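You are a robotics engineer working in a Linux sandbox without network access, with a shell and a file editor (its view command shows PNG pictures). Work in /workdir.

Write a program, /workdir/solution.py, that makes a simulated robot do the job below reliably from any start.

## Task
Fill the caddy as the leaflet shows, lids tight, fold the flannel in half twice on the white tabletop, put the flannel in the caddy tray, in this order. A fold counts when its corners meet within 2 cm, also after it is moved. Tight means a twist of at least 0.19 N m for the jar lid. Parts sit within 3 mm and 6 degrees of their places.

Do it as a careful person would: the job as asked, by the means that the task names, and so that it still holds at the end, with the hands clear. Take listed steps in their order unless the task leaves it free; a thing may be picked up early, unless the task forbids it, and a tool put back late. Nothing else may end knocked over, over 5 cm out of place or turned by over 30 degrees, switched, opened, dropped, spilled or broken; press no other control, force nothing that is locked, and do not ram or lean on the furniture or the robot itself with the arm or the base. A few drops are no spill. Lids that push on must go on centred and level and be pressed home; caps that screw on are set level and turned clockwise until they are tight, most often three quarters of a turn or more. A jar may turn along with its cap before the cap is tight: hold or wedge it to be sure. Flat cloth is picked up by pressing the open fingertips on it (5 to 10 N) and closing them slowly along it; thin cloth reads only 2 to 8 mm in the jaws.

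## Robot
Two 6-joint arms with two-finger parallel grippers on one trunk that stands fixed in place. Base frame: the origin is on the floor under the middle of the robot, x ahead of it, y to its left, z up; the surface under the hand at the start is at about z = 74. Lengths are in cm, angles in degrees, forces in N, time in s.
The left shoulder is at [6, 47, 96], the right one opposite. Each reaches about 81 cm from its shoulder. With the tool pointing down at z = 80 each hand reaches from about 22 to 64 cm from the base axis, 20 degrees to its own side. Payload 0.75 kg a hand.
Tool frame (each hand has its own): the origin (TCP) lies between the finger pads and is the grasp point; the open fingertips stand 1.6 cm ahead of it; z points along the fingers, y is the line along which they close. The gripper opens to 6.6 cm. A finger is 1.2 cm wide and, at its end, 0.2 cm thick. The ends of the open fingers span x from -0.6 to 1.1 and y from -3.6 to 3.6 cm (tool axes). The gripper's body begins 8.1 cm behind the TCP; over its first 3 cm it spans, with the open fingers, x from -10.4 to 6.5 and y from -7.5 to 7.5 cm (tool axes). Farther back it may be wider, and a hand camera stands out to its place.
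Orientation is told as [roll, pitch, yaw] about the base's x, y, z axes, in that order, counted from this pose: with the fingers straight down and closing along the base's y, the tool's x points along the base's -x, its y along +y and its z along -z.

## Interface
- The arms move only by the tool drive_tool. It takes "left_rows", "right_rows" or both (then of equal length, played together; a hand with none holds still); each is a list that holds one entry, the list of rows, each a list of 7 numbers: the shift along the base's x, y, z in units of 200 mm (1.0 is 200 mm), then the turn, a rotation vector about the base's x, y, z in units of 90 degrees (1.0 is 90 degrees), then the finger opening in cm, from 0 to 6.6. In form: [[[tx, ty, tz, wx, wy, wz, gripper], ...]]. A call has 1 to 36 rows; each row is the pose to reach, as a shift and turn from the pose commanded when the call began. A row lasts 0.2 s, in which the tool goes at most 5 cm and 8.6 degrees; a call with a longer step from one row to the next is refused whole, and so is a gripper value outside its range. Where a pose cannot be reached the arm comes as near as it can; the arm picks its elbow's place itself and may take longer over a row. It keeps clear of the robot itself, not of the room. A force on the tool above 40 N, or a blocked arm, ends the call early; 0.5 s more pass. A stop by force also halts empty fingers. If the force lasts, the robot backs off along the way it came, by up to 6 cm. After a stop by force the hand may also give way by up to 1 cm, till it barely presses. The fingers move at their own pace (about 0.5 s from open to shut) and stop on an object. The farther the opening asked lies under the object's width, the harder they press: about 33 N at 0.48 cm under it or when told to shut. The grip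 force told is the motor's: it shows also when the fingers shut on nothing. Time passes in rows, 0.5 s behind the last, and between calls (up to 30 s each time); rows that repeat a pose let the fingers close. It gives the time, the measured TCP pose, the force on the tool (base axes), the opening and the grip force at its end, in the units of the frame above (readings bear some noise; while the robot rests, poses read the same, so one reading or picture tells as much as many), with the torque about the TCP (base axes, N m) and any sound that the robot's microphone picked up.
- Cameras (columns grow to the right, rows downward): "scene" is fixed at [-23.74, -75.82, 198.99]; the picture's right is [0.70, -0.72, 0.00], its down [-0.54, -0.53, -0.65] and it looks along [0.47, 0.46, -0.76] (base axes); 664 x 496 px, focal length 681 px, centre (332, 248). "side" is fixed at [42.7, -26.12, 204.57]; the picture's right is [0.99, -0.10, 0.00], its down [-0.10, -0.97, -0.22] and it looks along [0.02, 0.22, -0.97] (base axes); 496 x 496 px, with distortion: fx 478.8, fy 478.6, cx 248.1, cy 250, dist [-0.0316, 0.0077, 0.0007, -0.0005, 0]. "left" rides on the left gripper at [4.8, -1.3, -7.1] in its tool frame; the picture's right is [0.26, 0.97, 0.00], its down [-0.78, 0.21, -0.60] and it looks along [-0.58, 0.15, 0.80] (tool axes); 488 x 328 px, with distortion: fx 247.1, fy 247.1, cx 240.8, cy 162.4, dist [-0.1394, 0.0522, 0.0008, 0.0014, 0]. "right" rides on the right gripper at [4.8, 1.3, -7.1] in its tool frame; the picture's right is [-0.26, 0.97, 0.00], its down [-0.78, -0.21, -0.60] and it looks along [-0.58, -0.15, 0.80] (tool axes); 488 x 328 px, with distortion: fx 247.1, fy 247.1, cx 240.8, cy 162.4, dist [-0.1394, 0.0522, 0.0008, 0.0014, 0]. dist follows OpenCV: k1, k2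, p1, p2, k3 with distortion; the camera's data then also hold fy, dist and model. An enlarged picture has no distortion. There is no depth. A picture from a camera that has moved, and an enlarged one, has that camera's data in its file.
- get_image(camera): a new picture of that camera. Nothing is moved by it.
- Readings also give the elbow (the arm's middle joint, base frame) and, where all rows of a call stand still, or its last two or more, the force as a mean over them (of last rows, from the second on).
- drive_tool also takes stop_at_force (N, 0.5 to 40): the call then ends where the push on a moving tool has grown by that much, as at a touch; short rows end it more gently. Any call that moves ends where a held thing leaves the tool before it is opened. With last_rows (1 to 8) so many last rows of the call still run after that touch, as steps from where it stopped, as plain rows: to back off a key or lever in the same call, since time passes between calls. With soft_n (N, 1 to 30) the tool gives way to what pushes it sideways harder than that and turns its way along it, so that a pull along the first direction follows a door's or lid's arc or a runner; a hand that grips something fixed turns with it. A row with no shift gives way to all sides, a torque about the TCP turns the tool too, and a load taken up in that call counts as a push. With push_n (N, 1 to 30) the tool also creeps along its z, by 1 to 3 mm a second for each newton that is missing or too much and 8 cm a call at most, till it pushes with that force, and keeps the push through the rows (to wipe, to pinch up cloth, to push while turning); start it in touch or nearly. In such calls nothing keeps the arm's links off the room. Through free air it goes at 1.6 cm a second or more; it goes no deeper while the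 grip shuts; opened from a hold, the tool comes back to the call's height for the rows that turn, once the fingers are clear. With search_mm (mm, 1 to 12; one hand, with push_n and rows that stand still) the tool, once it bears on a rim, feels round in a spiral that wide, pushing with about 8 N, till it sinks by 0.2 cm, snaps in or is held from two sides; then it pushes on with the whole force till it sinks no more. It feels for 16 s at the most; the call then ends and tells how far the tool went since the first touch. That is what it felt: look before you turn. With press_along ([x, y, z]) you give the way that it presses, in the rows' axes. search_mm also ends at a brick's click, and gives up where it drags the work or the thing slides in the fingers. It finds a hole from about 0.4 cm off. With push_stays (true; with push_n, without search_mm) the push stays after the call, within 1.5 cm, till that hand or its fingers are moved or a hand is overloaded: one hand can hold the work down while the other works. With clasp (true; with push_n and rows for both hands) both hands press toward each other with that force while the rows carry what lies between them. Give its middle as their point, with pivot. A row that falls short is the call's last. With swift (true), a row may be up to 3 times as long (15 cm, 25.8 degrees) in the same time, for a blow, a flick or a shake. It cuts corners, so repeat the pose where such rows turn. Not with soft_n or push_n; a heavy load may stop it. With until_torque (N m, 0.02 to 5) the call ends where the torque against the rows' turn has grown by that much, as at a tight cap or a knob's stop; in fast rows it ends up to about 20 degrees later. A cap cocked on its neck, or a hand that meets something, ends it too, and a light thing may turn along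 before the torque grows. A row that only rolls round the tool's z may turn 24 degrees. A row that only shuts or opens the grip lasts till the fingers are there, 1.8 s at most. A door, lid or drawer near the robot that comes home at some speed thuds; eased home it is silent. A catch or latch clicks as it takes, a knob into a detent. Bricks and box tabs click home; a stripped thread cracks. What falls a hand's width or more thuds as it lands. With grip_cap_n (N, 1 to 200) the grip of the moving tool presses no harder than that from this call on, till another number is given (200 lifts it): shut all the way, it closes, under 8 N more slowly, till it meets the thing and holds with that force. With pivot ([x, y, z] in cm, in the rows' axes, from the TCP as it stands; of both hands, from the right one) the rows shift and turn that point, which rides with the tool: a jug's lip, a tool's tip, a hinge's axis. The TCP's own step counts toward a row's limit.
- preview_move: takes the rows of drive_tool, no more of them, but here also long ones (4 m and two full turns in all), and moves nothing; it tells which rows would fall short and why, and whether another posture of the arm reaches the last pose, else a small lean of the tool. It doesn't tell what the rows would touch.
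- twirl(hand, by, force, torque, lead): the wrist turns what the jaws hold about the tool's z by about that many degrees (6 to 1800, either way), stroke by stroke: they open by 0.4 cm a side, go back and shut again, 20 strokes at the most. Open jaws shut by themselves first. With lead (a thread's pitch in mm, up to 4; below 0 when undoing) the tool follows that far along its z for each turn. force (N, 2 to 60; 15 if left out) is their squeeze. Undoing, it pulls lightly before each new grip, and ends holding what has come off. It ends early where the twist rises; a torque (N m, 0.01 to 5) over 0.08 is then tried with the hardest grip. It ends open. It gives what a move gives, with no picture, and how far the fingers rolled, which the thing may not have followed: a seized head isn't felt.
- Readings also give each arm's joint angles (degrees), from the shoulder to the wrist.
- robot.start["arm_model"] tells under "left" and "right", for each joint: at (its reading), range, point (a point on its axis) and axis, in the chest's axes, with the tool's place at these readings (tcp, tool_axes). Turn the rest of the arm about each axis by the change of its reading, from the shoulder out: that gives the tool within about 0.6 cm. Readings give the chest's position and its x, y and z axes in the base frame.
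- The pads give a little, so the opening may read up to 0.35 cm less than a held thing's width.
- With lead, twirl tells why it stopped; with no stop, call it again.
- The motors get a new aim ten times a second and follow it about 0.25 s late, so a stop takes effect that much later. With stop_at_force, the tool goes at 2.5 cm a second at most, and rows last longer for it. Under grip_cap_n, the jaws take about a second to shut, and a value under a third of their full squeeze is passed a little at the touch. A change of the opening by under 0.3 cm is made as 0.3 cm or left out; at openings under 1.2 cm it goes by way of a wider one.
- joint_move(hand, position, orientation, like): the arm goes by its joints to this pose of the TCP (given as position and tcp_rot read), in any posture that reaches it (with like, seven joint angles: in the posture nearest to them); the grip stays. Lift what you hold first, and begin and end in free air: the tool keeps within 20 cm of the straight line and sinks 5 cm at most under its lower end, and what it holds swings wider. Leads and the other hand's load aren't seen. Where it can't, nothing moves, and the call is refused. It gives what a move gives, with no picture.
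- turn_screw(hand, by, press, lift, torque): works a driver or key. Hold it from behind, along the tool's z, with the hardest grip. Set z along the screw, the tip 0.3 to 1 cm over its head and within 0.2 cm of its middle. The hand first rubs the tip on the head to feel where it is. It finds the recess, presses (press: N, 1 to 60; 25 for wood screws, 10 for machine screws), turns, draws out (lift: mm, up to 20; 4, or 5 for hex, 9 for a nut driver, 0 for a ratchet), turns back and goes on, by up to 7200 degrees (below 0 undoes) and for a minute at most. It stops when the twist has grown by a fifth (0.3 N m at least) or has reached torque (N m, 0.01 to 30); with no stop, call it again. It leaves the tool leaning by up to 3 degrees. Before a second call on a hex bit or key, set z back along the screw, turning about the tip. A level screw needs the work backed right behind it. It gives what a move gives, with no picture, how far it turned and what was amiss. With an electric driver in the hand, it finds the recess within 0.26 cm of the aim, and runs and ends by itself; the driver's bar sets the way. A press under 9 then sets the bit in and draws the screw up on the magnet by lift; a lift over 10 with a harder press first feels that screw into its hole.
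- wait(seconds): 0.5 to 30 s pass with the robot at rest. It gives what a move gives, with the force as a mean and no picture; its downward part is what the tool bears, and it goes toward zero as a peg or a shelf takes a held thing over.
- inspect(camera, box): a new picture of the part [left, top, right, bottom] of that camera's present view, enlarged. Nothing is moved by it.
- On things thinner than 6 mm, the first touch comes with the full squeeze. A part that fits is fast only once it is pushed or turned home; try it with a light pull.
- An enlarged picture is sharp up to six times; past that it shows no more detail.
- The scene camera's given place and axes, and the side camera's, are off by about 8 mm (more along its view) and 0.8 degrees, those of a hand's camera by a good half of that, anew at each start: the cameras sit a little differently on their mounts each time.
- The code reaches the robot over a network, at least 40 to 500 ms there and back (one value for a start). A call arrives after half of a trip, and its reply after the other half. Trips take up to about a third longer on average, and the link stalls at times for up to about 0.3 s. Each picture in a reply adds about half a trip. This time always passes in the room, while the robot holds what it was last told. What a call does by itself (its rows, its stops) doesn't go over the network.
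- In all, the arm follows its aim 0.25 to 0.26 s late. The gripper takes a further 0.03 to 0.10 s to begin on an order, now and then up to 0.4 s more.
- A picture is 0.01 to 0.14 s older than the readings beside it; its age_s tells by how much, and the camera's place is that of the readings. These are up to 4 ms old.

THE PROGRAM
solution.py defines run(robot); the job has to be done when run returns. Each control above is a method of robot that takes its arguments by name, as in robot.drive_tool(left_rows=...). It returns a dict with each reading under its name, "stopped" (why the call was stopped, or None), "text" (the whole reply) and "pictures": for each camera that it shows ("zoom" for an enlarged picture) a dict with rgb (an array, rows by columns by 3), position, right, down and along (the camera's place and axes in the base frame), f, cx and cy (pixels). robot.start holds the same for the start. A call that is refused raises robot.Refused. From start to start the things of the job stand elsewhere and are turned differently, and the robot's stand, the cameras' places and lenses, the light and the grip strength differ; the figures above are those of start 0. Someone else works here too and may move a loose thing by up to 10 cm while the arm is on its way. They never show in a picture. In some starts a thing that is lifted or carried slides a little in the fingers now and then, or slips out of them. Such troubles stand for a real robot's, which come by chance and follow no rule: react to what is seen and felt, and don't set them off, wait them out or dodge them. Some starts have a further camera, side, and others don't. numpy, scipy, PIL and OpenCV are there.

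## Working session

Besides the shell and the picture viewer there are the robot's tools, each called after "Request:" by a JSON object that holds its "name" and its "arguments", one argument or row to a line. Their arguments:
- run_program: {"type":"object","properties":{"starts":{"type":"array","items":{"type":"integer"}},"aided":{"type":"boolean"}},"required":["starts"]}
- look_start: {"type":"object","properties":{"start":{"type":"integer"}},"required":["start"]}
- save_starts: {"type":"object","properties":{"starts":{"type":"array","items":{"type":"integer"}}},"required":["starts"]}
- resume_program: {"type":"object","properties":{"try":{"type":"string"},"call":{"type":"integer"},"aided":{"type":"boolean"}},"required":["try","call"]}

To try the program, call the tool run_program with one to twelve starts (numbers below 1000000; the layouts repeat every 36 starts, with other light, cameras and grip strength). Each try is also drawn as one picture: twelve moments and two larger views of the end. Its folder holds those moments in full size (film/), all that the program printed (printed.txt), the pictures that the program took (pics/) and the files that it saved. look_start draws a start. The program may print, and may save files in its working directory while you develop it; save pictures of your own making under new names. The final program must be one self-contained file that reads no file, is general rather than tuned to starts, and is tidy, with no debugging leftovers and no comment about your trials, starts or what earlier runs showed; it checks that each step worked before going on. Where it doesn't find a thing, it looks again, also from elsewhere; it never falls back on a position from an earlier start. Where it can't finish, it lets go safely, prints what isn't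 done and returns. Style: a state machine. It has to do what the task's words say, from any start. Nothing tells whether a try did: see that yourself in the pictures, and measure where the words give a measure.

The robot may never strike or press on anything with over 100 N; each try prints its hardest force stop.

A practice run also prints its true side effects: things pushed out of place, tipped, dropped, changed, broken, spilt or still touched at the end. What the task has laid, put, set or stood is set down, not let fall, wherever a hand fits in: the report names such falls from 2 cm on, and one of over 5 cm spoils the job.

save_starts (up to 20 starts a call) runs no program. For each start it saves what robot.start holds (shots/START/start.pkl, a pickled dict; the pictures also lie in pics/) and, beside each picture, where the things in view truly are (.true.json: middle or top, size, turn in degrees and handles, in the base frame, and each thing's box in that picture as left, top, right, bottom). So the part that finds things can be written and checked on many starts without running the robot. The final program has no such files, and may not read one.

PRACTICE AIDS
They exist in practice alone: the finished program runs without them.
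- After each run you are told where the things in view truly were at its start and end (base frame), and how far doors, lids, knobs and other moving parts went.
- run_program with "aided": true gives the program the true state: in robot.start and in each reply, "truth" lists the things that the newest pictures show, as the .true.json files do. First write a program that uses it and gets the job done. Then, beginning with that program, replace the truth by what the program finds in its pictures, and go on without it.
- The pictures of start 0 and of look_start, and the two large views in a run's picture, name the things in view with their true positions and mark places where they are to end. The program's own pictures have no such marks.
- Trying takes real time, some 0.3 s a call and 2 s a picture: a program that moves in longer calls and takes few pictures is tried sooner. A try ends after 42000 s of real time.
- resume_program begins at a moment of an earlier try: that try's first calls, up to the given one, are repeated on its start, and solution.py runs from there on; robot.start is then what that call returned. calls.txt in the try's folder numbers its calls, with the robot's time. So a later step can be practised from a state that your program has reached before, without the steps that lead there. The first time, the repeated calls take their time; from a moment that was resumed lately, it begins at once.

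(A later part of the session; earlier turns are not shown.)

```bash
cd /workdir && cat src/60_handling.py src/62_fitting.py src/70_outline.py
```

```text
# ---------------------------------------------------------------- handling the parts

PAD = np.array([0.0, 0.0, 0.9])
Plan = namedtuple("Plan", "score lean pick_yaw place_yaw")

# What a part is set into or onto, and the height of that rim above the part's seat.
HOSTS = {SIEVE: (JAR, 5.2), LID: (JAR, 1.1), CAP: (BOTTLE, 1.3)}


def grasp_pose(part, foot, yaw, lean):
    """The hand's pose for holding an upright part; lean tips the hand about its closing axis."""
    rotation = hand_rotation(yaw, lean)
    return frame(rotation, foot + (part.hold + 0.7 + 0.5 * math.sin(lean)) * UP - rotation @ PAD)


def opening_for(part, room):
    return min(Arm.OPEN, part.width + 2 * room)


class Handler:
    """Picks parts up and sets them down on the table."""

    def __init__(self, rig, eyes, bench, scout):
        self.rig, self.eyes, self.bench, self.scout = rig, eyes, bench, scout
        self.held = None
        self.way_back = None
        self.on_top = None
        self.failed_picks = []

    def best_yaw(self, arm, part, foot, lean, obstacles):
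        """The score and yaw of the hand's freest approach to a part that stands there."""
        options = [(-9.0, 0.0)]
        for turned in np.radians(np.arange(-150, 151, 15)):
            yaw = arm.bearing(foot) + turned
            pose = grasp_pose(part, foot, yaw, lean)
            if arm.reaches(pose, 28) and arm.reaches(shifted(pose, 11 * UP), 15):
                gap = min(hand_gap(carry(inverse(pose), obstacles), opening_for(part, 0.8)),
                          self.bench.room_gap(pose), 1.8)
                failures = sum(tried[:2] == (arm, part) and length(tried[2] - foot) < 2 and abs(tried[3] - yaw) < 0.6
                               for tried in self.failed_picks)
                options.append((gap - 0.15 * abs(turned) - 1.5 * lean - 0.6 * failures, yaw))
        return max(options)

    def around_seat(self, part):
        return self.bench.obstacles([part, SIEVE, *HOSTS.get(part, ())[:1]], False)

    def plan(self, arm, part, source, target=None):
        """The best way for a hand to take the part from source to a spot on the table or to its seat."""
        around = self.bench.obstacles([part])
        there = around if target is not None else self.around_seat(part)
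        plans = []
        for lean in np.radians([0] if part in (SIEVE, LID) and target is None else [0, 12, 24]):
            scores, yaws = zip(self.best_yaw(arm, part, source, lean, around),
                               self.best_yaw(arm, part, self.bench.seat(part) if target is None else target, lean, there))
            plans.append(Plan(min(scores), lean, *yaws))
            if min(scores) > 1.2:
                break
        return max(plans)

    def staging(self, part):
        """A spot where the left hand can leave the part for the right one, and the left hand's plan."""
        options = []
        for spot in self.bench.free_spots(part)[:60:3]:
            plan = self.plan(self.rig.left, part, self.bench.loose[part], spot)
            options.append((min(plan.score, self.plan(self.rig.right, part, spot).score), -len(options), spot, plan))
            if options[-1][0] > 0.9:
                break
        if not options or max(options)[0] < -0.3:
            raise Trouble(f"no way to hand the {part.name} over")
        return max(options)[2:]

    def pick(self, arm, part, plan):
        """Take the part, after a close look has shown where exactly it stands."""
        rig, foot = self.rig, self.bench.loose[part]
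        above = (part.top - part.hold + 2.0) * UP
        self.failed_picks.append((arm, part, foot, plan.pick_yaw))
        self.scout.park(rig.other(arm))
        self.scout.travel(arm, shifted(grasp_pose(part, foot, plan.pick_yaw, plan.lean), above), grip=Arm.OPEN)
        view = self.eyes.look(arm.side, foot + part.top / 2 * UP, part.radius + part.top / 4 + 1.5)
        fit = fit_standing(view, part, foot, 1.2, 0.4)
        dbg('pick', arm.side, part.name, np.array(plan), 'fit', fit.pose[:3, 3] - foot, fit.support, fit.count)  #dbg
        show('pick', view, part, fit.pose)  #dbg
        if not convinces(fit, part, True):
            raise Trouble(f"the {part.name} is not where it was")
        foot = fit.pose[:3, 3]
        self.bench.put(part, foot)
        goal = grasp_pose(part, foot, plan.pick_yaw, plan.lean)
        rig.move(arm, shifted(goal, above - 0.8 * UP), pace=1.0, grip=opening_for(part, 0.8))
        rig.move(arm, shifted(goal, 0.5 * UP), pace=1.3)
        miss = rig.settle(arm, goal, PAD[2], 0.1, 3)
        rig.set_grip(arm, part.width - 0.3, 4)
        rig.set_grip(arm, 0.0)
        dbg('gripped', arm.width, miss, arm.place - goal[:3, 3])  #dbg
        if abs(arm.width - part.width + 0.15) > 0.45:
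            raise Trouble(f"the {part.name} is not in the jaws")
        self.held = inverse(arm.pose) @ frame(None, foot)
        self.held[1, 3] = 0.0
        self.way_back = (arm, part, foot, plan._replace(place_yaw=plan.pick_yaw))
        del self.bench.loose[part]
        rig.move(arm, shifted(arm.pose, 2.5 * UP), pace=1.2)
        self.check_hold(arm, part, self.eyes.look(arm.side))
        self.failed_picks.pop()

    def check_hold(self, arm, part, view):
        """Measure how the part sits in the fingers; it may have slid since the last look."""
        if arm.width < 0.3:
            raise Trouble(f"the {part.name} slipped out of the fingers")
        pad = arm.pose @ frame(None, PAD)

        def refit(pose, reaches):
            return fit_model([view], part.edges, lambda v: pad @ nudge([*v, 0.0]) @ inverse(pad) @ pose,
                             [0.2, 0.08, 0.3, 0.7, 2.0], reaches)

        before = arm.pose @ self.held
        fit = refit(before, (14, 9, 6, 4, 3, 2))
        dbg('hold', part.name, arm.width, fit.values, fit.spread, fit.support, fit.count)  #dbg
        if fit.support < 0.75:
            slid = max((fit_model([view], part.edges, lambda v, s=slide: before @ frame(None, v - s * UP),
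                                  [0.04, 0.04, 0.2], (6, 4, 2)) for slide in np.arange(0, 2.5, 0.4)), key=merit)
            if before[2, 3] - slid.pose[2, 3] > 0.35:
                dbg('SLID', part.name, before[2, 3] - slid.pose[2, 3], merit(fit), merit(slid), merit(refit(slid.pose, (9, 6, 4, 3, 2))))  #dbg
                fit = max(fit, refit(slid.pose, (9, 6, 4, 3, 2)), key=merit)
        show('hold', view, part, fit.pose)  #dbg
        if fit.support > 0.4 and fit.count > 12:
            self.held = inverse(arm.pose) @ fit.pose
        elif abs(arm.width - part.width + 0.15) > 0.45:
            raise Trouble(f"the {part.name} has shifted in the fingers")

    def look_past(self, arm, part):
        """A picture in which the held part is measured and then ruled out."""
        view = self.eyes.look(arm.side)
        self.check_hold(arm, part, view)
        view.hide(carry(arm.pose @ self.held, part.outline), 3)
        return view

    def hand_for(self, foot, plan):
        """The hand's pose that stands the held part upright on that point."""
        rotation = hand_rotation(plan.place_yaw, plan.lean)
        tilt = swing(rotation @ self.held[:3, 2], UP)
        if length(tilt) > math.radians(1.5):
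            rotation = turn(tilt) @ rotation
        return frame(rotation, foot - rotation @ self.held[:3, 3])

    def bring(self, arm, foot, plan):
        """Carry the held part, clear of all others, until its foot is at that point."""
        goal = self.hand_for(foot, plan)
        self.scout.travel(arm, goal, goal[2, 3] - foot[2] + TABLE_Z + 12.0, pace=3.0)

    def let_go(self, arm, part, room):
        """Open the fingers a little and draw them straight up, off the part."""
        opening = opening_for(part, room)
        self.rig.follow({arm: [arm.q] * 4}, {arm: np.linspace(min(part.width + 0.1, opening), opening, 3)})
        self.held = None
        self.rig.move(arm, shifted(arm.pose, (part.top - part.hold + 2.5) * UP), pace=1.3)

    def set_down(self, arm, part, spot, plan):
        self.bring(arm, spot + 2.0 * UP, plan)
        self.check_hold(arm, part, self.eyes.look(arm.side))
        goal = self.hand_for(spot, plan)
        self.rig.move(arm, shifted(goal, 0.6 * UP), pace=0.8)
        above = self.rig.press(arm, shifted(goal, -0.2 * UP), 3.0, 0.3)
        dbg('set_down', above - 0.2, arm.force)  #dbg
        self.bench.put(part, carry(arm.pose, self.held[:3, 3]))
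        self.let_go(arm, part, 0.8)

    def put_back(self):
        """Stand a part that is still in the fingers where it was taken from."""
        if self.held is not None and self.way_back[0].width > 0.3:
            self.set_down(*self.way_back)
        self.held = None
class Fitter(Handler):
    """Seats the parts in the caddy, with the right hand."""

    TIGHT = 0.22
    ROLL = 24.0
    NUDGES = 0.14 * np.array([(0, 0), (0, 0), (1, 0), (-1, 0), (0, 1), (0, -1)])

    def approach(self, arm, part, plan):
        """Carry the part over its seat, wherever the caddy now stands; returns the plan that suits."""
        for _ in range(3):
            self.bring(arm, at_height(self.bench.seat(part), TABLE_Z + 13.0 + 2.0 * (part is CAP)), plan)
            if self.scout.caddy_view(self.look_past(arm, part), self.eyes.caddy):
                return plan
            self.scout.find_caddy(lambda: self.look_past(arm, part))
            score, yaw = self.best_yaw(arm, part, self.bench.seat(part), plan.lean, self.around_seat(part))
            if score < 0:
                raise Trouble(f"the {part.name}'s seat cannot be reached with this grip")
            plan = plan._replace(place_yaw=yaw)
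        raise Trouble("the caddy is not where it was")

    def refit_caddy(self, view, part):
        """The caddy's pose as a close picture shows it around the part's seat."""
        self.bench.hide_parts(view)
        about = frame(None, self.bench.seat(part))
        fit = fit_model([view], caddy_edges, lambda v: about @ nudge(v) @ inverse(about) @ self.eyes.caddy,
                        [0.2, 0.2, 0.12, 0.3, 0.3, 0.3], (8, 6, 4, 3, 2))
        dbg('low', fit.values, fit.spread, fit.support, fit.count)  #dbg
        show('caddy', view, None, fit.pose)  #dbg
        if fit.support < 0.5:
            raise Trouble("the caddy is not where it was")
        return fit.pose

    def enter(self, arm, part, plan):
        """Lower the part past the rim of its seat; returns the hand's pose for the seated part."""
        rig, rim = self.rig, HOSTS.get(part, (None, CADDY_TOP - HOLE_FLOOR))[1]
        for nudged in self.NUDGES:
            rig.move(arm, self.hand_for(self.bench.seat(part) + (rim + 2.2) * UP, plan), pace=2.0)
            seat = carry(self.refit_caddy(self.look_past(arm, part), part), SEATS[part])
            goal = self.hand_for(seat + rot_z(plan.place_yaw)[:, :2] @ nudged, plan)
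            rig.move(arm, shifted(goal, (rim + 0.9) * UP), pace=1.2)
            miss = rig.settle(arm, shifted(goal, (rim + 0.4) * UP), self.held[2, 3])
            above = rig.press(arm, shifted(goal, (rim - 0.8) * UP), 0.0, 0.35)
            dbg('enter', part.name, miss, above, carry(arm.pose, self.held[:3, 3]) - seat, arm.force)  #dbg
            if above < (0.62 if part is LID else 0.3):
                return goal
            rig.move(arm, shifted(arm.pose, 1.2 * UP), pace=0.8)
        raise Trouble(f"the {part.name} does not go into its seat")

    def insert(self, arm, part, plan):
        """Take the held part to its seat and leave it there, a lid or cap tight."""
        goal = self.enter(arm, part, self.approach(arm, part, plan))
        if part is LID:
            self.catch_thread(arm, goal)
        else:
            # The fingers have room to open in the jar's mouth only while their tips are just inside it.
            clear = self.bench.seat(part)[2] + part.hold + 0.6 - carry(goal, TIP)[2]
            rise, force = {SIEVE: (max(clear, 0.3), 0.0), CAP: (-0.2, 12.0)}.get(part, (-0.2, 4.0))
            above = self.rig.press(arm, shifted(goal, rise * UP), force, 0.7)
            dbg('down', above, rise, arm.place - goal[:3, 3], arm.force)  #dbg
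            if above > (0.6 if part is SIEVE else 1.1):
                raise Trouble(f"the {part.name} is stuck on its way down")
        top = carry(goal, self.held[:3, 3]) + part.top * UP
        self.let_go(arm, part, 0.22 if part is SIEVE else 0.6)
        self.bench.seated.append(part)
        self.on_top = frame(goal[:3, :3], top - goal[:3, :3] @ TIP)

    def bear(self, arm, pose, push, wanted, roll=0.0):
        """Bear down in line with the pose, rolling the wrist; returns the push that comes nearer the wanted force."""
        q = arm.joints_for(frame(pose[:3, :3], at_height(pose[:3, 3], arm.place[2])))
        command = np.append(arm.pressing(q + arm.slack(q)[0], push)[:5], arm.q[5])
        stop = self.rig.play({arm: [command + step * np.eye(6)[5] for step in np.radians(np.linspace(0, roll, 4)[1:])]})
        dbg('bear', push, roll, 'tau', -arm.moment @ arm.pose[:3, 2], arm.force, arm.place - pose[:3, 3], (stop or '')[:40], spin(self.rig.robot))  #dbg
        if stop:
            raise Trouble(stop)
        return float(np.clip(push + 0.5 * (wanted - arm.force[2]), wanted, 1.7 * wanted + 4.0))

    def catch_thread(self, arm, seated):
        push = 22.0
        for _ in range(min(6, int((165 - math.degrees(arm.q[5])) / self.ROLL))):
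            push = self.bear(arm, seated, push, 15.0, self.ROLL)

    def tighten_lid(self):
        """Turn the lid clockwise under the fingertips, whose push holds the jar until the lid is tight."""
        rig, arm, twists = self.rig, self.rig.right, []
        begin = arm.pose_at(np.append(arm.joints_for(self.on_top)[:5], math.radians(-160)))
        for _ in range(5):
            self.scout.travel(arm, shifted(begin, 1.5 * UP), begin[2, 3] + 1.5, grip=4.2)
            rig.settle(arm, shifted(begin, 1.0 * UP), TIP[2], 0.08, 3)
            rig.press(arm, begin, 10.0)
            push, tight = 38.0, False
            while arm.q[5] < math.radians(140) and not tight:
                push = self.bear(arm, begin, push, 29.0, self.ROLL)
                twists.append(-arm.moment @ arm.pose[:3, 2])
                tight = len(twists) * self.ROLL > 560 and np.mean(twists[-5:]) > self.TIGHT
            rig.move(arm, shifted(arm.pose, (3.0 if tight else 1.2) * UP), pace=1.0)
            if tight:
                return
        raise Trouble("the lid does not get tight")

    def press_cap(self):
        """Press the cap home with the shut fingertips."""
        rig, arm = self.rig, self.rig.right
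        self.scout.travel(arm, shifted(self.on_top, 1.5 * UP), self.on_top[2, 3] + 1.5, grip=0.0, pace=1.5)
        rig.settle(arm, shifted(self.on_top, 0.8 * UP), TIP[2], 0.1, 3)
        rig.press(arm, shifted(self.on_top, -0.2 * UP), 12.0)
        push = 28.0
        for _ in range(8):
            push = self.bear(arm, self.on_top, push, 35.0)
            if arm.force[2] > 31.0:
                return rig.move(arm, shifted(self.on_top, 3.0 * UP), pace=1.0)
        raise Trouble("the cap could not be pressed firmly")

    def is_seated(self, part):
        """Look, from just above it, whether the part sits where it belongs."""
        arm, seat = self.rig.right, self.bench.seat(part)
        if arm.grip < Arm.OPEN:
            self.rig.set_grip(arm, Arm.OPEN)
        view = self.eyes.look(arm.side)
        hidden = 3.4 if part is SIEVE else CADDY_TOP - SEATS[part][2]
        fit = fit_model([view], lambda *seen: part.edges(*seen, hidden), lambda v: frame(None, seat) @ nudge([*v, 0.0]),
                        [0.3, 0.3, 0.4, 2.0, 2.0], (10, 6, 4, 3, 2))
        show('done', view, part, fit.pose)  #dbg
        off = fit.pose[:3, 3] - carry(self.refit_caddy(view, part), SEATS[part])
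        dbg('seated', part.name, off, fit.values[3:], fit.spread, fit.support, fit.count)  #dbg
        return (fit.support > 0.25 and length(off[:2]) < 0.4 and length(fit.values[3:]) < 5.0
                and off[2] < (0.25 if part in (LID, CAP) else 0.45))
# ---------------------------------------------------------------- the flannel's outline

SHEET = 29.7
NEAR, RIGHT, FAR, LEFT = range(4)


class Outline:
    """The flannel seen from above: its near left, near right, far right and far left corner.

    Once it is folded, the side that counts as near is the one with the last fold.
    """

    def __init__(self, corners):
        self.corners = corners
        self.middle = at_height(corners.mean(0), TABLE_Z)
        self.forward = unit(corners[2] + corners[3] - corners[0] - corners[1])
        self.pose = frame(rot_z(heading(self.forward)), self.middle)
        self.sides = length(corners - np.roll(corners, -1, axis=0))
        self.depth, self.width = self.sides[[RIGHT, LEFT]].mean(), self.sides[[NEAR, FAR]].mean()

    @staticmethod
    def placed(x, y, yaw, depth, width):
        corners = [(a * depth / 2, b * width / 2, 0.2) for a, b in ((-1, 1), (-1, -1), (1, -1), (1, 1))]
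        return Outline(carry(table_pose(x, y, yaw), corners))

    @property
    def folds(self):
        return int(self.depth < 0.72 * SHEET) + int(self.width < 0.72 * SHEET)

    @property
    def border(self):
        return np.linspace(self.corners, np.roll(self.corners, -1, axis=0), 12).reshape(-1, 3)

    def inward(self, side):
        return np.cross(UP, unit(self.corners[(side + 1) % 4] - self.corners[side]))

    def spot(self, side, inset):
        """The point that far inward of a side's middle."""
        middle = (self.corners[side] + self.corners[(side + 1) % 4]) / 2
        return at_height(middle, TABLE_Z) + inset * self.inward(side)

    def lies_as(self, other, shift=1.5, turning=4.0):
        return length(self.middle - other.middle) < shift and angle_between(self.forward, other.forward) < turning


def cloth_border(view, z):
    """Points on the flannel's border, as far as the picture shows it, taken to lie at height z."""
    mask = ((view.material("purple") > 0.5) & (view.clear > 0)).astype(np.uint8)
    mask = cv2.morphologyEx(mask, cv2.MORPH_OPEN, np.ones((3, 3), np.uint8))
    contours = cv2.findContours(mask, cv2.RETR_EXTERNAL, cv2.CHAIN_APPROX_NONE)[0]
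    contours = [c[:, 0].astype(float) for c in contours if cv2.contourArea(c) > 0.002 * mask.size]
    if not contours:
        return np.zeros((0, 3))
    uv = np.vstack(contours)
    normals = np.vstack([unit(np.roll(c, -4, axis=0) - np.roll(c, 4, axis=0))[:, ::-1] * [-1, 1] for c in contours])
    offsets = np.arange(-5.0, 5.1, 0.5)
    line = uv[:, None] + offsets[:, None] * normals[:, None]
    tint = sample(view.image[..., 2] - view.image[..., 1], line)
    inside, outside = tint[:, :3].mean(1), tint[:, -3:].mean(1)
    share = np.clip((tint - outside[:, None]) / np.maximum(inside - outside, 1e-3)[:, None], 0, 1)
    uv = uv + (0.5 * share.sum(1) - 5.25)[:, None] * normals
    good = (sample(view.clear, line).min(1) > 0.99) & (inside - outside > 0.05)
    points = view.on_level(uv[good], z)
    return points[(length(points - view.eye) < 2.6 * (view.eye[2] - z)) & (points[:, 0] < 74.0)]


def box_around(points, forward):
    """The smallest rectangle around the points: near left, near right, far right and far left corner."""
    box = cv2.boxPoints(cv2.minAreaRect(points[:, :2].astype(np.float32))).astype(float)
    box = np.column_stack([box, np.full(4, points[0, 2])])
    turns = [wrap(heading(corner - box.mean(0)) - heading(forward)) for corner in box]
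    box = box[np.argsort(turns)]
    return min((np.roll(box, k, axis=0) for k in range(4)), key=lambda c: -unit(c[2] + c[3] - c[0] - c[1]) @ forward)


def fit_sides(corners, points, reaches=(2.0, 0.8, 0.4)):
    """Move each side of a quadrilateral onto the points near it.

    Returns the new corners and, for each side, the share of its length that is seen in place.
    """
    for reach in reaches:
        lines, seen = [], []
        for a, b in zip(corners, np.roll(corners, -1, axis=0)):
            out = np.cross(unit(b - a), UP)
            part, off = (points - a) @ (b - a) / length(b - a) ** 2, (points - a) @ out
            near = (np.abs(part - 0.5) < 0.47) & (np.abs(off) < reach)
            terms, ends = np.column_stack([1 - part, part])[near], np.zeros(2)
            for _ in range(4):
                weighted = terms.T / (1 + ((off[near] - terms @ ends) / (reach / 3)) ** 2)
                ends = np.linalg.solve(weighted @ terms + [[0.21, -0.2], [-0.2, 0.21]], weighted @ off[near])
            lines.append(np.cross([*(a + ends[0] * out)[:2], 1.0], [*(b + ends[1] * out)[:2], 1.0]))
            seen.append(len(set((part[near] * 16).astype(int))) / 16)
        meets = np.cross(np.roll(lines, 1, axis=0), lines)
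        corners = np.column_stack([meets[:, :2] / meets[:, 2:], corners[:, 2]])
    return corners, np.array(seen)
```

```bash
cd /workdir && cat src/72_touch.py src/75_folding.py
```

```text
# ---------------------------------------------------------------- fingertips on cloth

def fingertips_at(rotation, point):
    return frame(rotation, point - rotation @ TIP)


def resting_at(rotation, point):
    """The hand's pose with the lower edge of its fingertips on the point's level."""
    return fingertips_at(rotation, point + 0.6 * abs(rotation[2, 0]) * UP)


def spatula_at(way, point, width, lean):
    """The hand lies low, pointing along a way, with its lower fingertip at the point."""
    rotation = hand_rotation(heading(way) + math.pi / 2, math.radians(lean), heading(way))
    return fingertips_at(rotation, point + (width / 2 + 0.15) * rotation[:, 1] * np.sign(rotation[2, 1]))


def between(knots, counts):
    """Even steps from each knot to the next, so many each time; the last knot is the last step."""
    return np.vstack([np.linspace(a, b, count, endpoint=False) for a, b, count in zip(knots, knots[1:], counts)]
                     + [knots[-1]])


def lay_track(rotation, end, way, knots, counts):
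    """Poses that lay hanging cloth along a way, so many from each knot (distance before the end, height, lean) on."""
    return [fingertips_at(turn(np.cross(-way, UP) * math.radians(lean)) @ rotation, end - before * way + height * UP)
            for before, height, lean in between(knots, counts)]


class Toucher:
    """Finds the flannel, and lands on it, drags, pinches and lays it."""

    MARGINS = ((36, 1.5), (30, 0.8), (20, 0.3))

    def __init__(self, rig, eyes, bench, scout):
        self.rig, self.eyes, self.bench, self.scout = rig, eyes, bench, scout

    def border_from_above(self, places, level):
        points = [np.zeros((0, 3))]
        for x, y in places:
            arms = self.rig.arms if y > -6 else self.rig.arms[::-1]
            view = self.scout.overlook(arms[0], x, y, 30.0) or self.scout.overlook(arms[1], x, y, 30.0)
            if view:
                points.append(cloth_border(view, level))
        return np.vstack(points)

    def find(self, expected, level=TABLE_Z + 0.2):
        """The flannel's outline; it is looked for where it is expected, then all over the table."""
        guess, seen = expected, 0.0
        for attempt in range(4):
            (x, y), reach = guess.middle[:2], np.ptp(guess.corners[:, 0]) / 2
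            places = [(x - 1, y)] if reach < 10 and not attempt else [(x - 0.7 * reach, y), (x + 0.55 * reach, y)]
            points = self.border_from_above(places, level)
            if len(points) < 60 or attempt == 2:
                points = self.border_from_above([(30, 12), (43, 12), (55, 12), (40, 38), (42, -22)], level)
            if len(points) >= 60:
                corners, seen = fit_sides(box_around(points, expected.forward), points)
                guess = Outline(corners)
                spy_outline(self, guess, seen, points)  #dbg
                if seen.min() > 0.3 and seen.mean() > 0.68 and guess.sides.min() > 0.4 * SHEET:
                    return guess
        raise Trouble("the flannel's outline is not in sight")

    def look_down(self, arm, outline, sides, depth=SHEET):
        """The outline, corrected by what the hand's camera shows of these sides, within that depth of the first."""
        points = cloth_border(self.eyes.look(arm.side), outline.corners[0, 2])
        points = points[(points - outline.spot(sides[0], 0.0)) @ outline.inward(sides[0]) < depth]
        corners, seen = fit_sides(outline.corners, points, (3.5, 2.0, 0.8, 0.4))
        dbg('DOWN', arm.side, seen, length(corners - outline.corners))  #dbg
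        if seen[list(sides)].min() < 0.06:
            raise Trouble("the flannel is not where it was")
        return Outline(corners)

    def fits(self, poses, cloth, elbow, gap):
        """Whether the hands reach their poses ({arm: poses}), and they and the cloth's points keep clear of things."""
        obstacles, to_caddy = self.bench.obstacles(), inverse(self.eyes.caddy)
        return (all((np.abs(carry(to_caddy, point)[:2]) - CADDY_HALF).max() > gap / 2 for point in cloth)
                and all(arm.reaches(pose, elbow, 125.0) for arm in poses for pose in poses[arm])
                and all(hand_gap(carry(inverse(pose), obstacles), 6.0) > gap
                        and self.bench.room_gap(pose) > -4 * (pose[0, 3] > 45) for arm in poses for pose in poses[arm]))

    def first_fit(self, options, demands, purpose, margins=MARGINS):
        """The first option with room for the hands and the cloth; demands(option) gives their poses and points."""
        for elbow, gap in margins:
            for option in options:
                if self.fits(*demands(option), elbow, gap):
                    return option
        raise Trouble(f"there is no room to {purpose}")

    def come_over(self, goals, grip=None):
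        """Bring the hands to poses above the flannel, passing over the caddy's things."""
        rig = self.rig
        if len(goals) == 1:
            self.scout.park(rig.other(*goals))
        low = {arm: shifted(arm.pose, (Scout.TRAVEL_Z - arm.place[2]) * UP) for arm in goals
               if arm.place[2] < Scout.TRAVEL_Z - 1}
        if low:
            rig.move_all(low)
        rig.move_all({arm: shifted(pose, max(Scout.TRAVEL_Z - pose[2, 3], 0) * UP) for arm, pose in goals.items()},
                     4.0, grip)

    def land(self, places, width, force, pulls=None):
        """Set the open fingertips down at their places ({arm: (rotation, point)}) and bear on them.

        Returns the commands that keep up the force, and the points touched.
        """
        rig = self.rig
        poses = {arm: resting_at(*place) for arm, place in places.items()}
        rig.move_all({arm: shifted(pose, 2.5 * UP) for arm, pose in poses.items()}, grip=width)
        rig.move_all({arm: shifted(pose, 0.9 * UP) for arm, pose in poses.items()}, 1.0)
        for height in (0.8, 0.7, 0.6):
            if max(length((arm.place - pose[:3, 3])[:2]) for arm, pose in poses.items()) > 0.07:
                rig.follow({arm: arm.line(shifted(pose, height * UP), 1.0, least=3) for arm, pose in poses.items()})
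        paths = {arm: arm.line(pose, 0.3, least=3) for arm, pose in poses.items()}
        down = {arm: arm.commands(path) for arm, path in paths.items()}
        self.play({arm: rows + [arm.pressing(rows[-1], f) for f in (2, 4, 5)] for arm, rows in down.items()})
        touched, commands = {}, {}
        for arm, (rotation, point) in places.items():
            point = at_height(point, arm.lowest)
            touched[arm] = point + (pulls[arm] if pulls else 0)
            here, there = (arm.joints_for(resting_at(rotation, p)) for p in (point, touched[arm]))
            middle, half = arm.slack(here)
            base = here + middle + half * np.sign(paths[arm][-1] - paths[arm][0])
            commands[arm] = [arm.pressing(base + (there - here) * part, f)
                             for part, f in ((0.5, 5), (1, 5), (1, (5 + force) / 2), (1, force))]
        self.play(commands)
        return {arm: rows[-1] for arm, rows in commands.items()}, touched

    def play(self, commands, grips=None):
        stop = self.rig.play(commands, grips)
        if stop:
            raise Trouble(stop)

    def shut(self, hold, rows=2):
        """Close the fingers slowly, each step taking that many rows, while the arms keep their commands."""
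        for _ in range(4):
            widths = {arm: np.append(np.repeat(np.arange(min(arm.grip, arm.width + 0.1) - 0.33, 0.2, -0.33), rows),
                                     [0.0] * 3) for arm in hold}
            count = max(len(some) for some in widths.values())
            if not self.rig.play({arm: [hold[arm]] * count for arm in hold}, widths):
                return

    def rise(self, hold, height):
        """Ease the force off and lift the hands straight up."""
        paths = {arm: arm.commands(arm.line(shifted(arm.pose, (height + 0.1) * UP), max(0.4, height / 4), least=3))
                 for arm in hold}
        self.play({arm: list(np.linspace(hold[arm], path[0], 4)[1:-1]) + path for arm, path in paths.items()})

    def slip_under(self, arm, way, points, width, lean, force=0.0):
        """Slide the lower fingertip along the table through the points, and close on the cloth that lies on it."""
        rig = self.rig

        def pose(point, z, opening=width, leaning=lean):
            return spatula_at(way, at_height(point, z), opening, leaning)

        rig.move(arm, pose(points[0], TABLE_Z + 8, leaning=lean - 6), pose(points[0], TABLE_Z + 1.2), grip=width)
        rig.follow({arm: arm.line(pose(points[0], TABLE_Z + 0.6), 1.0, least=3)})
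        rig.press(arm, pose(points[0], TABLE_Z - 0.15), 4.0, 0.3)
        level = arm.lowest
        steps = between(points, np.ceil(length(np.diff(points, axis=0)) / 0.42).astype(int))
        commands = arm.commands([arm.joints_for(pose(step, level)) for step in steps])
        commands = [arm.pressing(command, force) for command in commands[:-2]] + commands[-2:] + commands[-1:]
        stop = rig.play({arm: commands}, stop_at_force=30)
        dbg('SLID', arm.side, arm.force, pose(points[-1], level)[:3, 3] - arm.place)  #dbg
        if stop or length(pose(points[-1], level)[:3, 3] - arm.place) > 1.5:
            raise Trouble("the fingertip does not slide on the table")
        parts = np.linspace(1, 0, 9)[1:]
        commands = arm.commands([arm.joints_for(pose(points[-1], level + 0.45 - 0.3 * part, part * width,
                                                     49 + (lean - 49) * part)) for part in parts])
        if rig.play({arm: commands + commands[-1:] * 2}, {arm: parts * width}):
            self.shut({arm: commands[-1]})
        dbg('SCOOP', arm.side, level - TABLE_Z, arm.width)  #dbg

    def drag(self, outline, goal, hands, width, stretch=0.0):
        """Slide the flannel to a goal; hands: {arm: (x, y, yaw, lean)} in the flannel's own axes."""
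        begin, end = table_values(outline.pose), table_values(goal.pose)
        end[2] = begin[2] + math.degrees(wrap(math.radians(end[2] - begin[2])))

        def track(arm, option, count, level=outline.corners[0, 2]):
            (x, y, yaw, lean), (twist, more, share) = hands[arm], option
            rotation = hand_rotation(math.radians(yaw + twist), math.radians(lean + more))
            return [table_pose(*(begin + (end - begin) * part))
                    @ resting_at(rotation, np.array([x, share * y + np.sign(y) * stretch * part, level - TABLE_Z]))
                    for part in np.linspace(0, 1, count)]

        def effort(option):
            return abs(option[0]) / 30 + option[1] / 10 + 6 * (1 - option[2])

        options = list(itertools.product((0, -25, 25, -50, 50, -90, 90), (0, 10, 20, 30), (1.0, 0.65)))
        tracks = [{option: track(arm, option, 5) for option in options} for arm in hands]
        usable = [[option for option in options if self.fits({arm: some[option]}, [], *self.MARGINS[-1])]
                  for arm, some in zip(hands, tracks)]
        choices = ([some[option] for some, option in zip(tracks, choice)] + [choice] for choice in
                   sorted(itertools.product(*usable), key=lambda choice: sum(map(effort, choice))))
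        choices = [choice for choice in itertools.islice(choices, 400) if len(hands) == 1 or all(
            hand_gap(carry(inverse(one) @ other, HAND_SKIN), width) > 1.0 for one, other in zip(*choice[:2]))]
        chosen = dict(zip(hands, self.first_fit(choices, lambda choice: (dict(zip(hands, choice)), []),
                                                "drag the flannel")[-1]))
        dbg('DRAG', begin, end, list(chosen.values()))  #dbg
        first = {arm: track(arm, option, 1)[0] for arm, option in chosen.items()}
        self.come_over(first, width)
        _, touched = self.land({arm: (pose[:3, :3], at_height(carry(pose, TIP), outline.corners[0, 2]))
                                for arm, pose in first.items()}, width, 5.0)
        count = 8 + int(length(end[:2] - begin[:2]) / 1.5 + abs(end[2] - begin[2]) / 7)
        commands = {arm: [arm.pressing(command, 4.5) for command in
                          arm.commands([arm.joints_for(pose) for pose in track(arm, option, count, touched[arm][2])])]
                    for arm, option in chosen.items()}
        self.play(commands)
        self.rise({arm: rows[-1] for arm, rows in commands.items()}, 4.0)

    def lay(self, tracks, way):
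        """Lay what hangs from the hands along their tracks, open the fingers and lift them off."""
        rig = self.rig
        rig.move_all({arm: shifted(track[0], 3 * UP) for arm, track in tracks.items()}, 1.5)
        rig.follow({arm: arm.line(track[0], 1.5) + [arm.joints_for(pose) for pose in track]
                    for arm, track in tracks.items()})
        widths = [1, 2, 3, 4, 5, 6, 6]
        rig.play({arm: arm.commands([arm.joints_for(shifted(track[-1], width * (0.1 * UP + 0.35 * way)))
                                     for width in widths]) for arm, track in tracks.items()},
                 dict.fromkeys(tracks, widths))
        rig.move_all({arm: shifted(arm.pose, 7 * UP + 1.5 * way) for arm in tracks}, 1.5)

    def put_down(self):
        """Lower cloth that is still in the fingers onto what lies below, let go and draw the fingers out."""
        holding = [arm for arm in self.rig.arms if arm.grip < 0.5]
        if holding:
            over_caddy = min((np.abs(carry(inverse(self.eyes.caddy), arm.tip)[:2]) - CADDY_HALF).max()
                             for arm in holding) < 8
            drop = max(min(arm.tip[2] for arm in holding) - TABLE_Z - (4.0 if over_caddy else 1.0), 0)
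            self.rig.play({arm: arm.commands(arm.line(shifted(arm.pose, -drop * UP), 1.2)) for arm in holding},
                          stop_at_force=15)
            self.rig.play({arm: [arm.q + arm.lag] * 3 for arm in holding}, dict.fromkeys(holding, [0.7, 1.4, 2.0]))
        low = [arm for arm in self.rig.arms if arm.tip[2] < TABLE_Z + 5]
        if low:
            self.rig.move_all({arm: shifted(arm.pose, 2.2 * UP - 4 * arm.pose[:3, 2]) for arm in low}, 1.0)
# ---------------------------------------------------------------- folding the flannel

AHEAD = np.array([1.0, 0.0, 0.0])
ASIDE = np.array([0.0, 1.0, 0.0])
HALF_SHEET = SHEET / 2


def edge_rotation(inward, lean, camera_inside):
    """The fingers close along an edge of the flannel and lean toward its inside."""
    return hand_rotation(heading(-inward if camera_inside else inward), math.radians(lean), heading(inward))


class Folder(Toucher):
    """Makes the first fold by pinching up the middle line, and the second by turning one end over like a page."""

    LINES = np.arange(1.0, 24.0, 1.0)
    # The way of the strip's end while it is turned over. For the left hand, then for the right one: how far the
    # fingertips are from the far end, their height, the hand's lean to its own side, and how far it trails.
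    LIFTED = (28.7, 6.5, 60, 50, 28.4, 5.6, 8, 38)
    DRAWN = (21.0, 10.8, 60, 35, 22.0, 10.0, 8, 15)
    RISING = (DRAWN, (17.0, 10.8, 60, 0, 17.0, 10.0, 18, 0), (12.5, 8.9, 59, -25, 12.2, 7.9, 23, 0))
    SINKING = (RISING[-1], (9.0, 7.3, 58, -42, 8.7, 6.3, 26, 0), (3.2, 2.6, 54, -80, 4.2, 2.2, 30, 0),
               (2.2, 0.8, 50, -90, 3.2, 0.8, 30, 0))

    def sheet_place(self):
        """Where the open flannel is to lie for the first fold."""
        def demands(sheet):
            pinches = {arm: resting_at(edge_rotation(sheet.inward(side), 14, False), sheet.spot(side, 2.5))
                       for arm, side in zip(self.rig.arms, (LEFT, RIGHT))}
            tracks = self.sheet_tracks(sheet, {arm: carry(pose, TIP) for arm, pose in pinches.items()})
            sweep = sheet.middle - 5 * AHEAD + 16.7 * with_height(circle(24), 0.0)
            return ({arm: [pinches[arm], *tracks[arm][::-4], tracks[arm][0]] for arm in tracks},
                    np.vstack([sheet.border, sweep]))

        options = [Outline.placed(x, y, 0, SHEET, SHEET) for y in self.LINES for x in (42.0, 40.4)]
        return self.first_fit(options, demands, "fold the flannel")

    def spread(self, sheet, goal):
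        """Draw the open flannel to its place by the near corners, stretching it flat."""
        x, y = 3.0 - sheet.depth / 2, sheet.sides[NEAR] / 2 - 2.5
        self.drag(sheet, goal, {self.rig.left: (x, y, -90, 10), self.rig.right: (x, -y, 90, 10)}, 2.0,
                  float(np.clip((SHEET - sheet.sides[NEAR]) / 2 + 0.3, 0.3, 1.3)))

    def sheet_tracks(self, sheet, held):
        hang, apart = HALF_SHEET - 1.7, length(held[self.rig.left] - held[self.rig.right])
        knots = [(hang + 7, hang + 0.5, 10), (hang + 5.5, hang - 1.5, 8), (hang - 1, hang - 3, 3), (6, 5.5, 0),
                 (1.5, 0.3, 0), (0, 0.3, 0)]
        end = sheet.middle - 12 * AHEAD
        return {arm: lay_track(edge_rotation(-sign * ASIDE, 14, False),
                               at_height(end + sign * apart / 2 * ASIDE, held[arm][2] + 0.35), -AHEAD, knots,
                               (2, 6, 7, 7, 1))
                for arm, sign in zip(self.rig.arms, (1, -1))}

    def fold_sheet(self, sheet):
        """The first fold: each hand pinches up one end of the middle line. Returns where the strip should lie."""
        left, right = self.rig.arms
        sides = {left: LEFT, right: RIGHT}
        self.come_over({arm: resting_at(edge_rotation(sheet.inward(side), 14, False), sheet.spot(side, 2.5) + 13 * UP)
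                        for arm, side in sides.items()}, 4.0)
        spots = {arm: self.look_down(arm, sheet, (side, NEAR, FAR)).spot(side, 2.5) for arm, side in sides.items()}
        outward = {arm: unit(spots[arm] - spots[self.rig.other(arm)]) for arm in spots}
        rotations = {arm: edge_rotation(-outward[arm], 14, False) for arm in spots}
        hold, held = self.land({arm: (rotations[arm], spots[arm] + 0.1 * UP) for arm in spots}, 4.0, 7.0,
                               {arm: 0.3 * outward[arm] for arm in spots})
        self.shut(hold)
        dbg('PINCH1', left.width, right.width)  #dbg
        self.check_layers(2, left, right)
        self.rig.move_all({arm: resting_at(rotations[arm], held[arm] + (HALF_SHEET + 1.8) * UP) for arm in held}, 1.5)
        self.check_layers(2, left, right)
        self.lay(self.sheet_tracks(sheet, held), -AHEAD)
        return Outline.placed(sheet.middle[0] - 6.3, sheet.middle[1], 0, HALF_SHEET, SHEET)

    @staticmethod
    def check_layers(layers, *arms):
        if not all(0.03 + 0.055 * layers < arm.width < 0.05 * layers + 0.28 for arm in arms):
            raise Trouble("the fingers do not hold the flannel as meant")

    @staticmethod
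    def entry(strip):
        """The right hand's heading, and its fingertip's way in under the raised end and along to the open corners."""
        corner, along, across = strip.corners[1], strip.inward(RIGHT), strip.inward(NEAR)
        return unit(along - 0.1 * across), np.array([corner + a * along + c * across
                                                      for a, c in ((-1, 7.2), (2, 6.8), (3, 8), (3, 11.7))])

    def page_poses(self, strip, knot):
        """Both hands with the strip's near end in their fingers, at a knot of its way to the far end."""
        left, right = self.rig.arms
        corner, back = at_height(strip.corners[3], TABLE_Z), strip.inward(LEFT)
        across = np.cross(UP, back)
        corner = corner - np.interp(knot[4], (3.0, 12.0), (0.4, 0.0)) * across
        return {left: fingertips_at(edge_rotation(across, knot[2], True) @ rot_z(math.radians(knot[3])),
                                    corner + knot[0] * back + knot[1] * UP - 12.7 * across),
                right: fingertips_at(turn(across * math.radians(knot[7])) @ edge_rotation(-across, knot[6], False),
                                     corner + knot[4] * back + knot[5] * UP - 2.1 * across)}

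    def page_demands(self, strip):
        turning = [self.page_poses(strip, knot) for knot in (*self.RISING, *self.SINKING)]
        turning.append({arm: shifted(pose, 4 * AHEAD + 1.5 * ASIDE) for arm, pose in turning[-1].items()})
        return {arm: [both[arm] for both in turning] for arm in self.rig.arms}

    def drawn_back(self, strip):
        """The places to which the strip may be drawn back, so that both hands reach its far end."""
        return [Outline(strip.corners + (strip.spot(LEFT, 0.0)[0] - x) * strip.inward(LEFT)) for x in (51, 49.5, 48, 46.5)]

    def strip_place(self):
        """Where the strip is to lie, lengthwise and with its fold on the left, for the second fold."""
        def demands(strip):
            way, points = self.entry(strip)
            poses = self.page_demands(self.drawn_back(strip)[-1])
            poses[self.rig.right] += [spatula_at(way, point, Arm.OPEN, 54) for point in points[::3]]
            return poses, strip.border

        options = [Outline.placed(48.8, y, -90, HALF_SHEET, SHEET) for y in self.LINES - 1]
        return self.first_fit(options, demands, "fold the flannel again")

    def turn_strip(self, strip, goal):
        self.drag(strip, goal, {self.rig.left: (0, 8, 0, 28), self.rig.right: (0, -11, 90, 18)}, 1.5, 0.35)

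    def take_end(self, strip):
        """Take both layers of the strip's near end by their faces; returns the strip as last seen.

        The left hand gets under the first fold and raises it, so that the right one can get under the open corners.
        Its fingertip slides partly toward the robot, for straight ahead it would dig into the table.
        """
        rig, (left, right) = self.rig, self.rig.arms
        along, across = strip.inward(RIGHT), strip.inward(NEAR)
        self.come_over({left: spatula_at(across, strip.corners[1] + 4 * along + 14 * UP, 5.0, 24),
                        right: spatula_at(along, strip.corners[2] + 4 * across + 14 * UP, 5.0, 24)}, 5.0)
        strip = self.look_down(left, strip, (RIGHT, NEAR, FAR))
        spy_fold(self, 'begin')  #dbg
        along, across = strip.inward(RIGHT), strip.inward(NEAR)
        points = strip.corners[1] + np.array([[5.1, -1.5], [2.2, 2.6], [3.2, 3.5]]) @ [along, across]
        self.slip_under(left, across, points[:2], 5.0, 58, 1.5)
        spy_fold(self, 'grip', left)  #dbg
        self.check_layers(2, left)
        rig.move(left, spatula_at(across, at_height(points[2], TABLE_Z + 5.5), 0.0, 52), pace=1.0)
        spy_fold(self, 'ramp', left)  #dbg
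        self.slip_under(right, *self.entry(strip), Arm.OPEN, 54)
        spy_fold(self, 'clamp', right)  #dbg
        self.check_layers(2, left, right)
        return strip

    def turn_page(self, strip, knots, counts):
        left, right = self.rig.arms
        poses = [self.page_poses(strip, knot) for knot in between(knots, counts)[1:]]
        self.rig.follow({arm: [arm.joints_for(both[arm]) for both in poses] for arm in (left, right)})
        self.check_layers(2, left, right)

    def fold_strip(self, strip):
        """The second fold. Returns where the packet should lie."""
        rig, right = self.rig, self.rig.right
        strip = self.take_end(strip)
        rig.move_all(self.page_poses(strip, self.LIFTED), 1.0)
        strip = self.first_fit(self.drawn_back(strip), lambda option: (self.page_demands(option), []),
                               "turn the flannel's end over", ((42, -1.0), (30, -1.0), (12, -3.0)))
        rig.move_all(self.page_poses(strip, self.DRAWN), 1.0)
        spy_fold(self, 'back')  #dbg
        self.turn_page(strip, self.RISING, (6, 5))
        strip = self.look_down(right, strip, (LEFT, FAR), 9.0)
        spy_fold(self, 'seen', strip)  #dbg
        rig.move_all(self.page_poses(strip, self.SINKING[0]), 0.8)
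        self.turn_page(strip, self.SINKING, (4, 8, 4))
        spy_fold(self, 'laid')  #dbg
        self.let_page_go(-strip.inward(LEFT))
        spy_fold(self, 'end')  #dbg
        return Outline.placed(*strip.spot(LEFT, HALF_SHEET / 2)[:2], math.degrees(heading(-strip.inward(LEFT))),
                              HALF_SHEET, HALF_SHEET)

    def let_page_go(self, along):
        """The left hand draws its finger out sideways; then the right one opens and tips its corners over."""
        rig, (left, right) = self.rig, self.rig.arms
        aside, begin = np.cross(UP, along), left.pose
        upper, widths = begin[:3, 1] * np.sign(begin[2, 1]), [1.0, 1.5] + [2.0] * 7
        rig.play({left: left.commands([left.joints_for(shifted(begin, width / 2 * upper + 0.7 * max(k - 2, 0) * aside))
                                       for k, width in enumerate(widths)])}, {left: widths})
        begin, widths = right.pose, [1, 2, 3, 4, 5, 6, 6, 6, 6]
        rig.play({right: right.commands([right.joints_for(shifted(begin, 0.1 * k * UP + 0.5 * (k + 1) * along))
                                         for k in range(9)])}, {right: widths})
        rig.move_all({arm: shifted(arm.pose, 7 * UP + sign * 2 * aside - along)
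                      for arm, sign in ((left, 1), (right, -1))}, 1.5)
```

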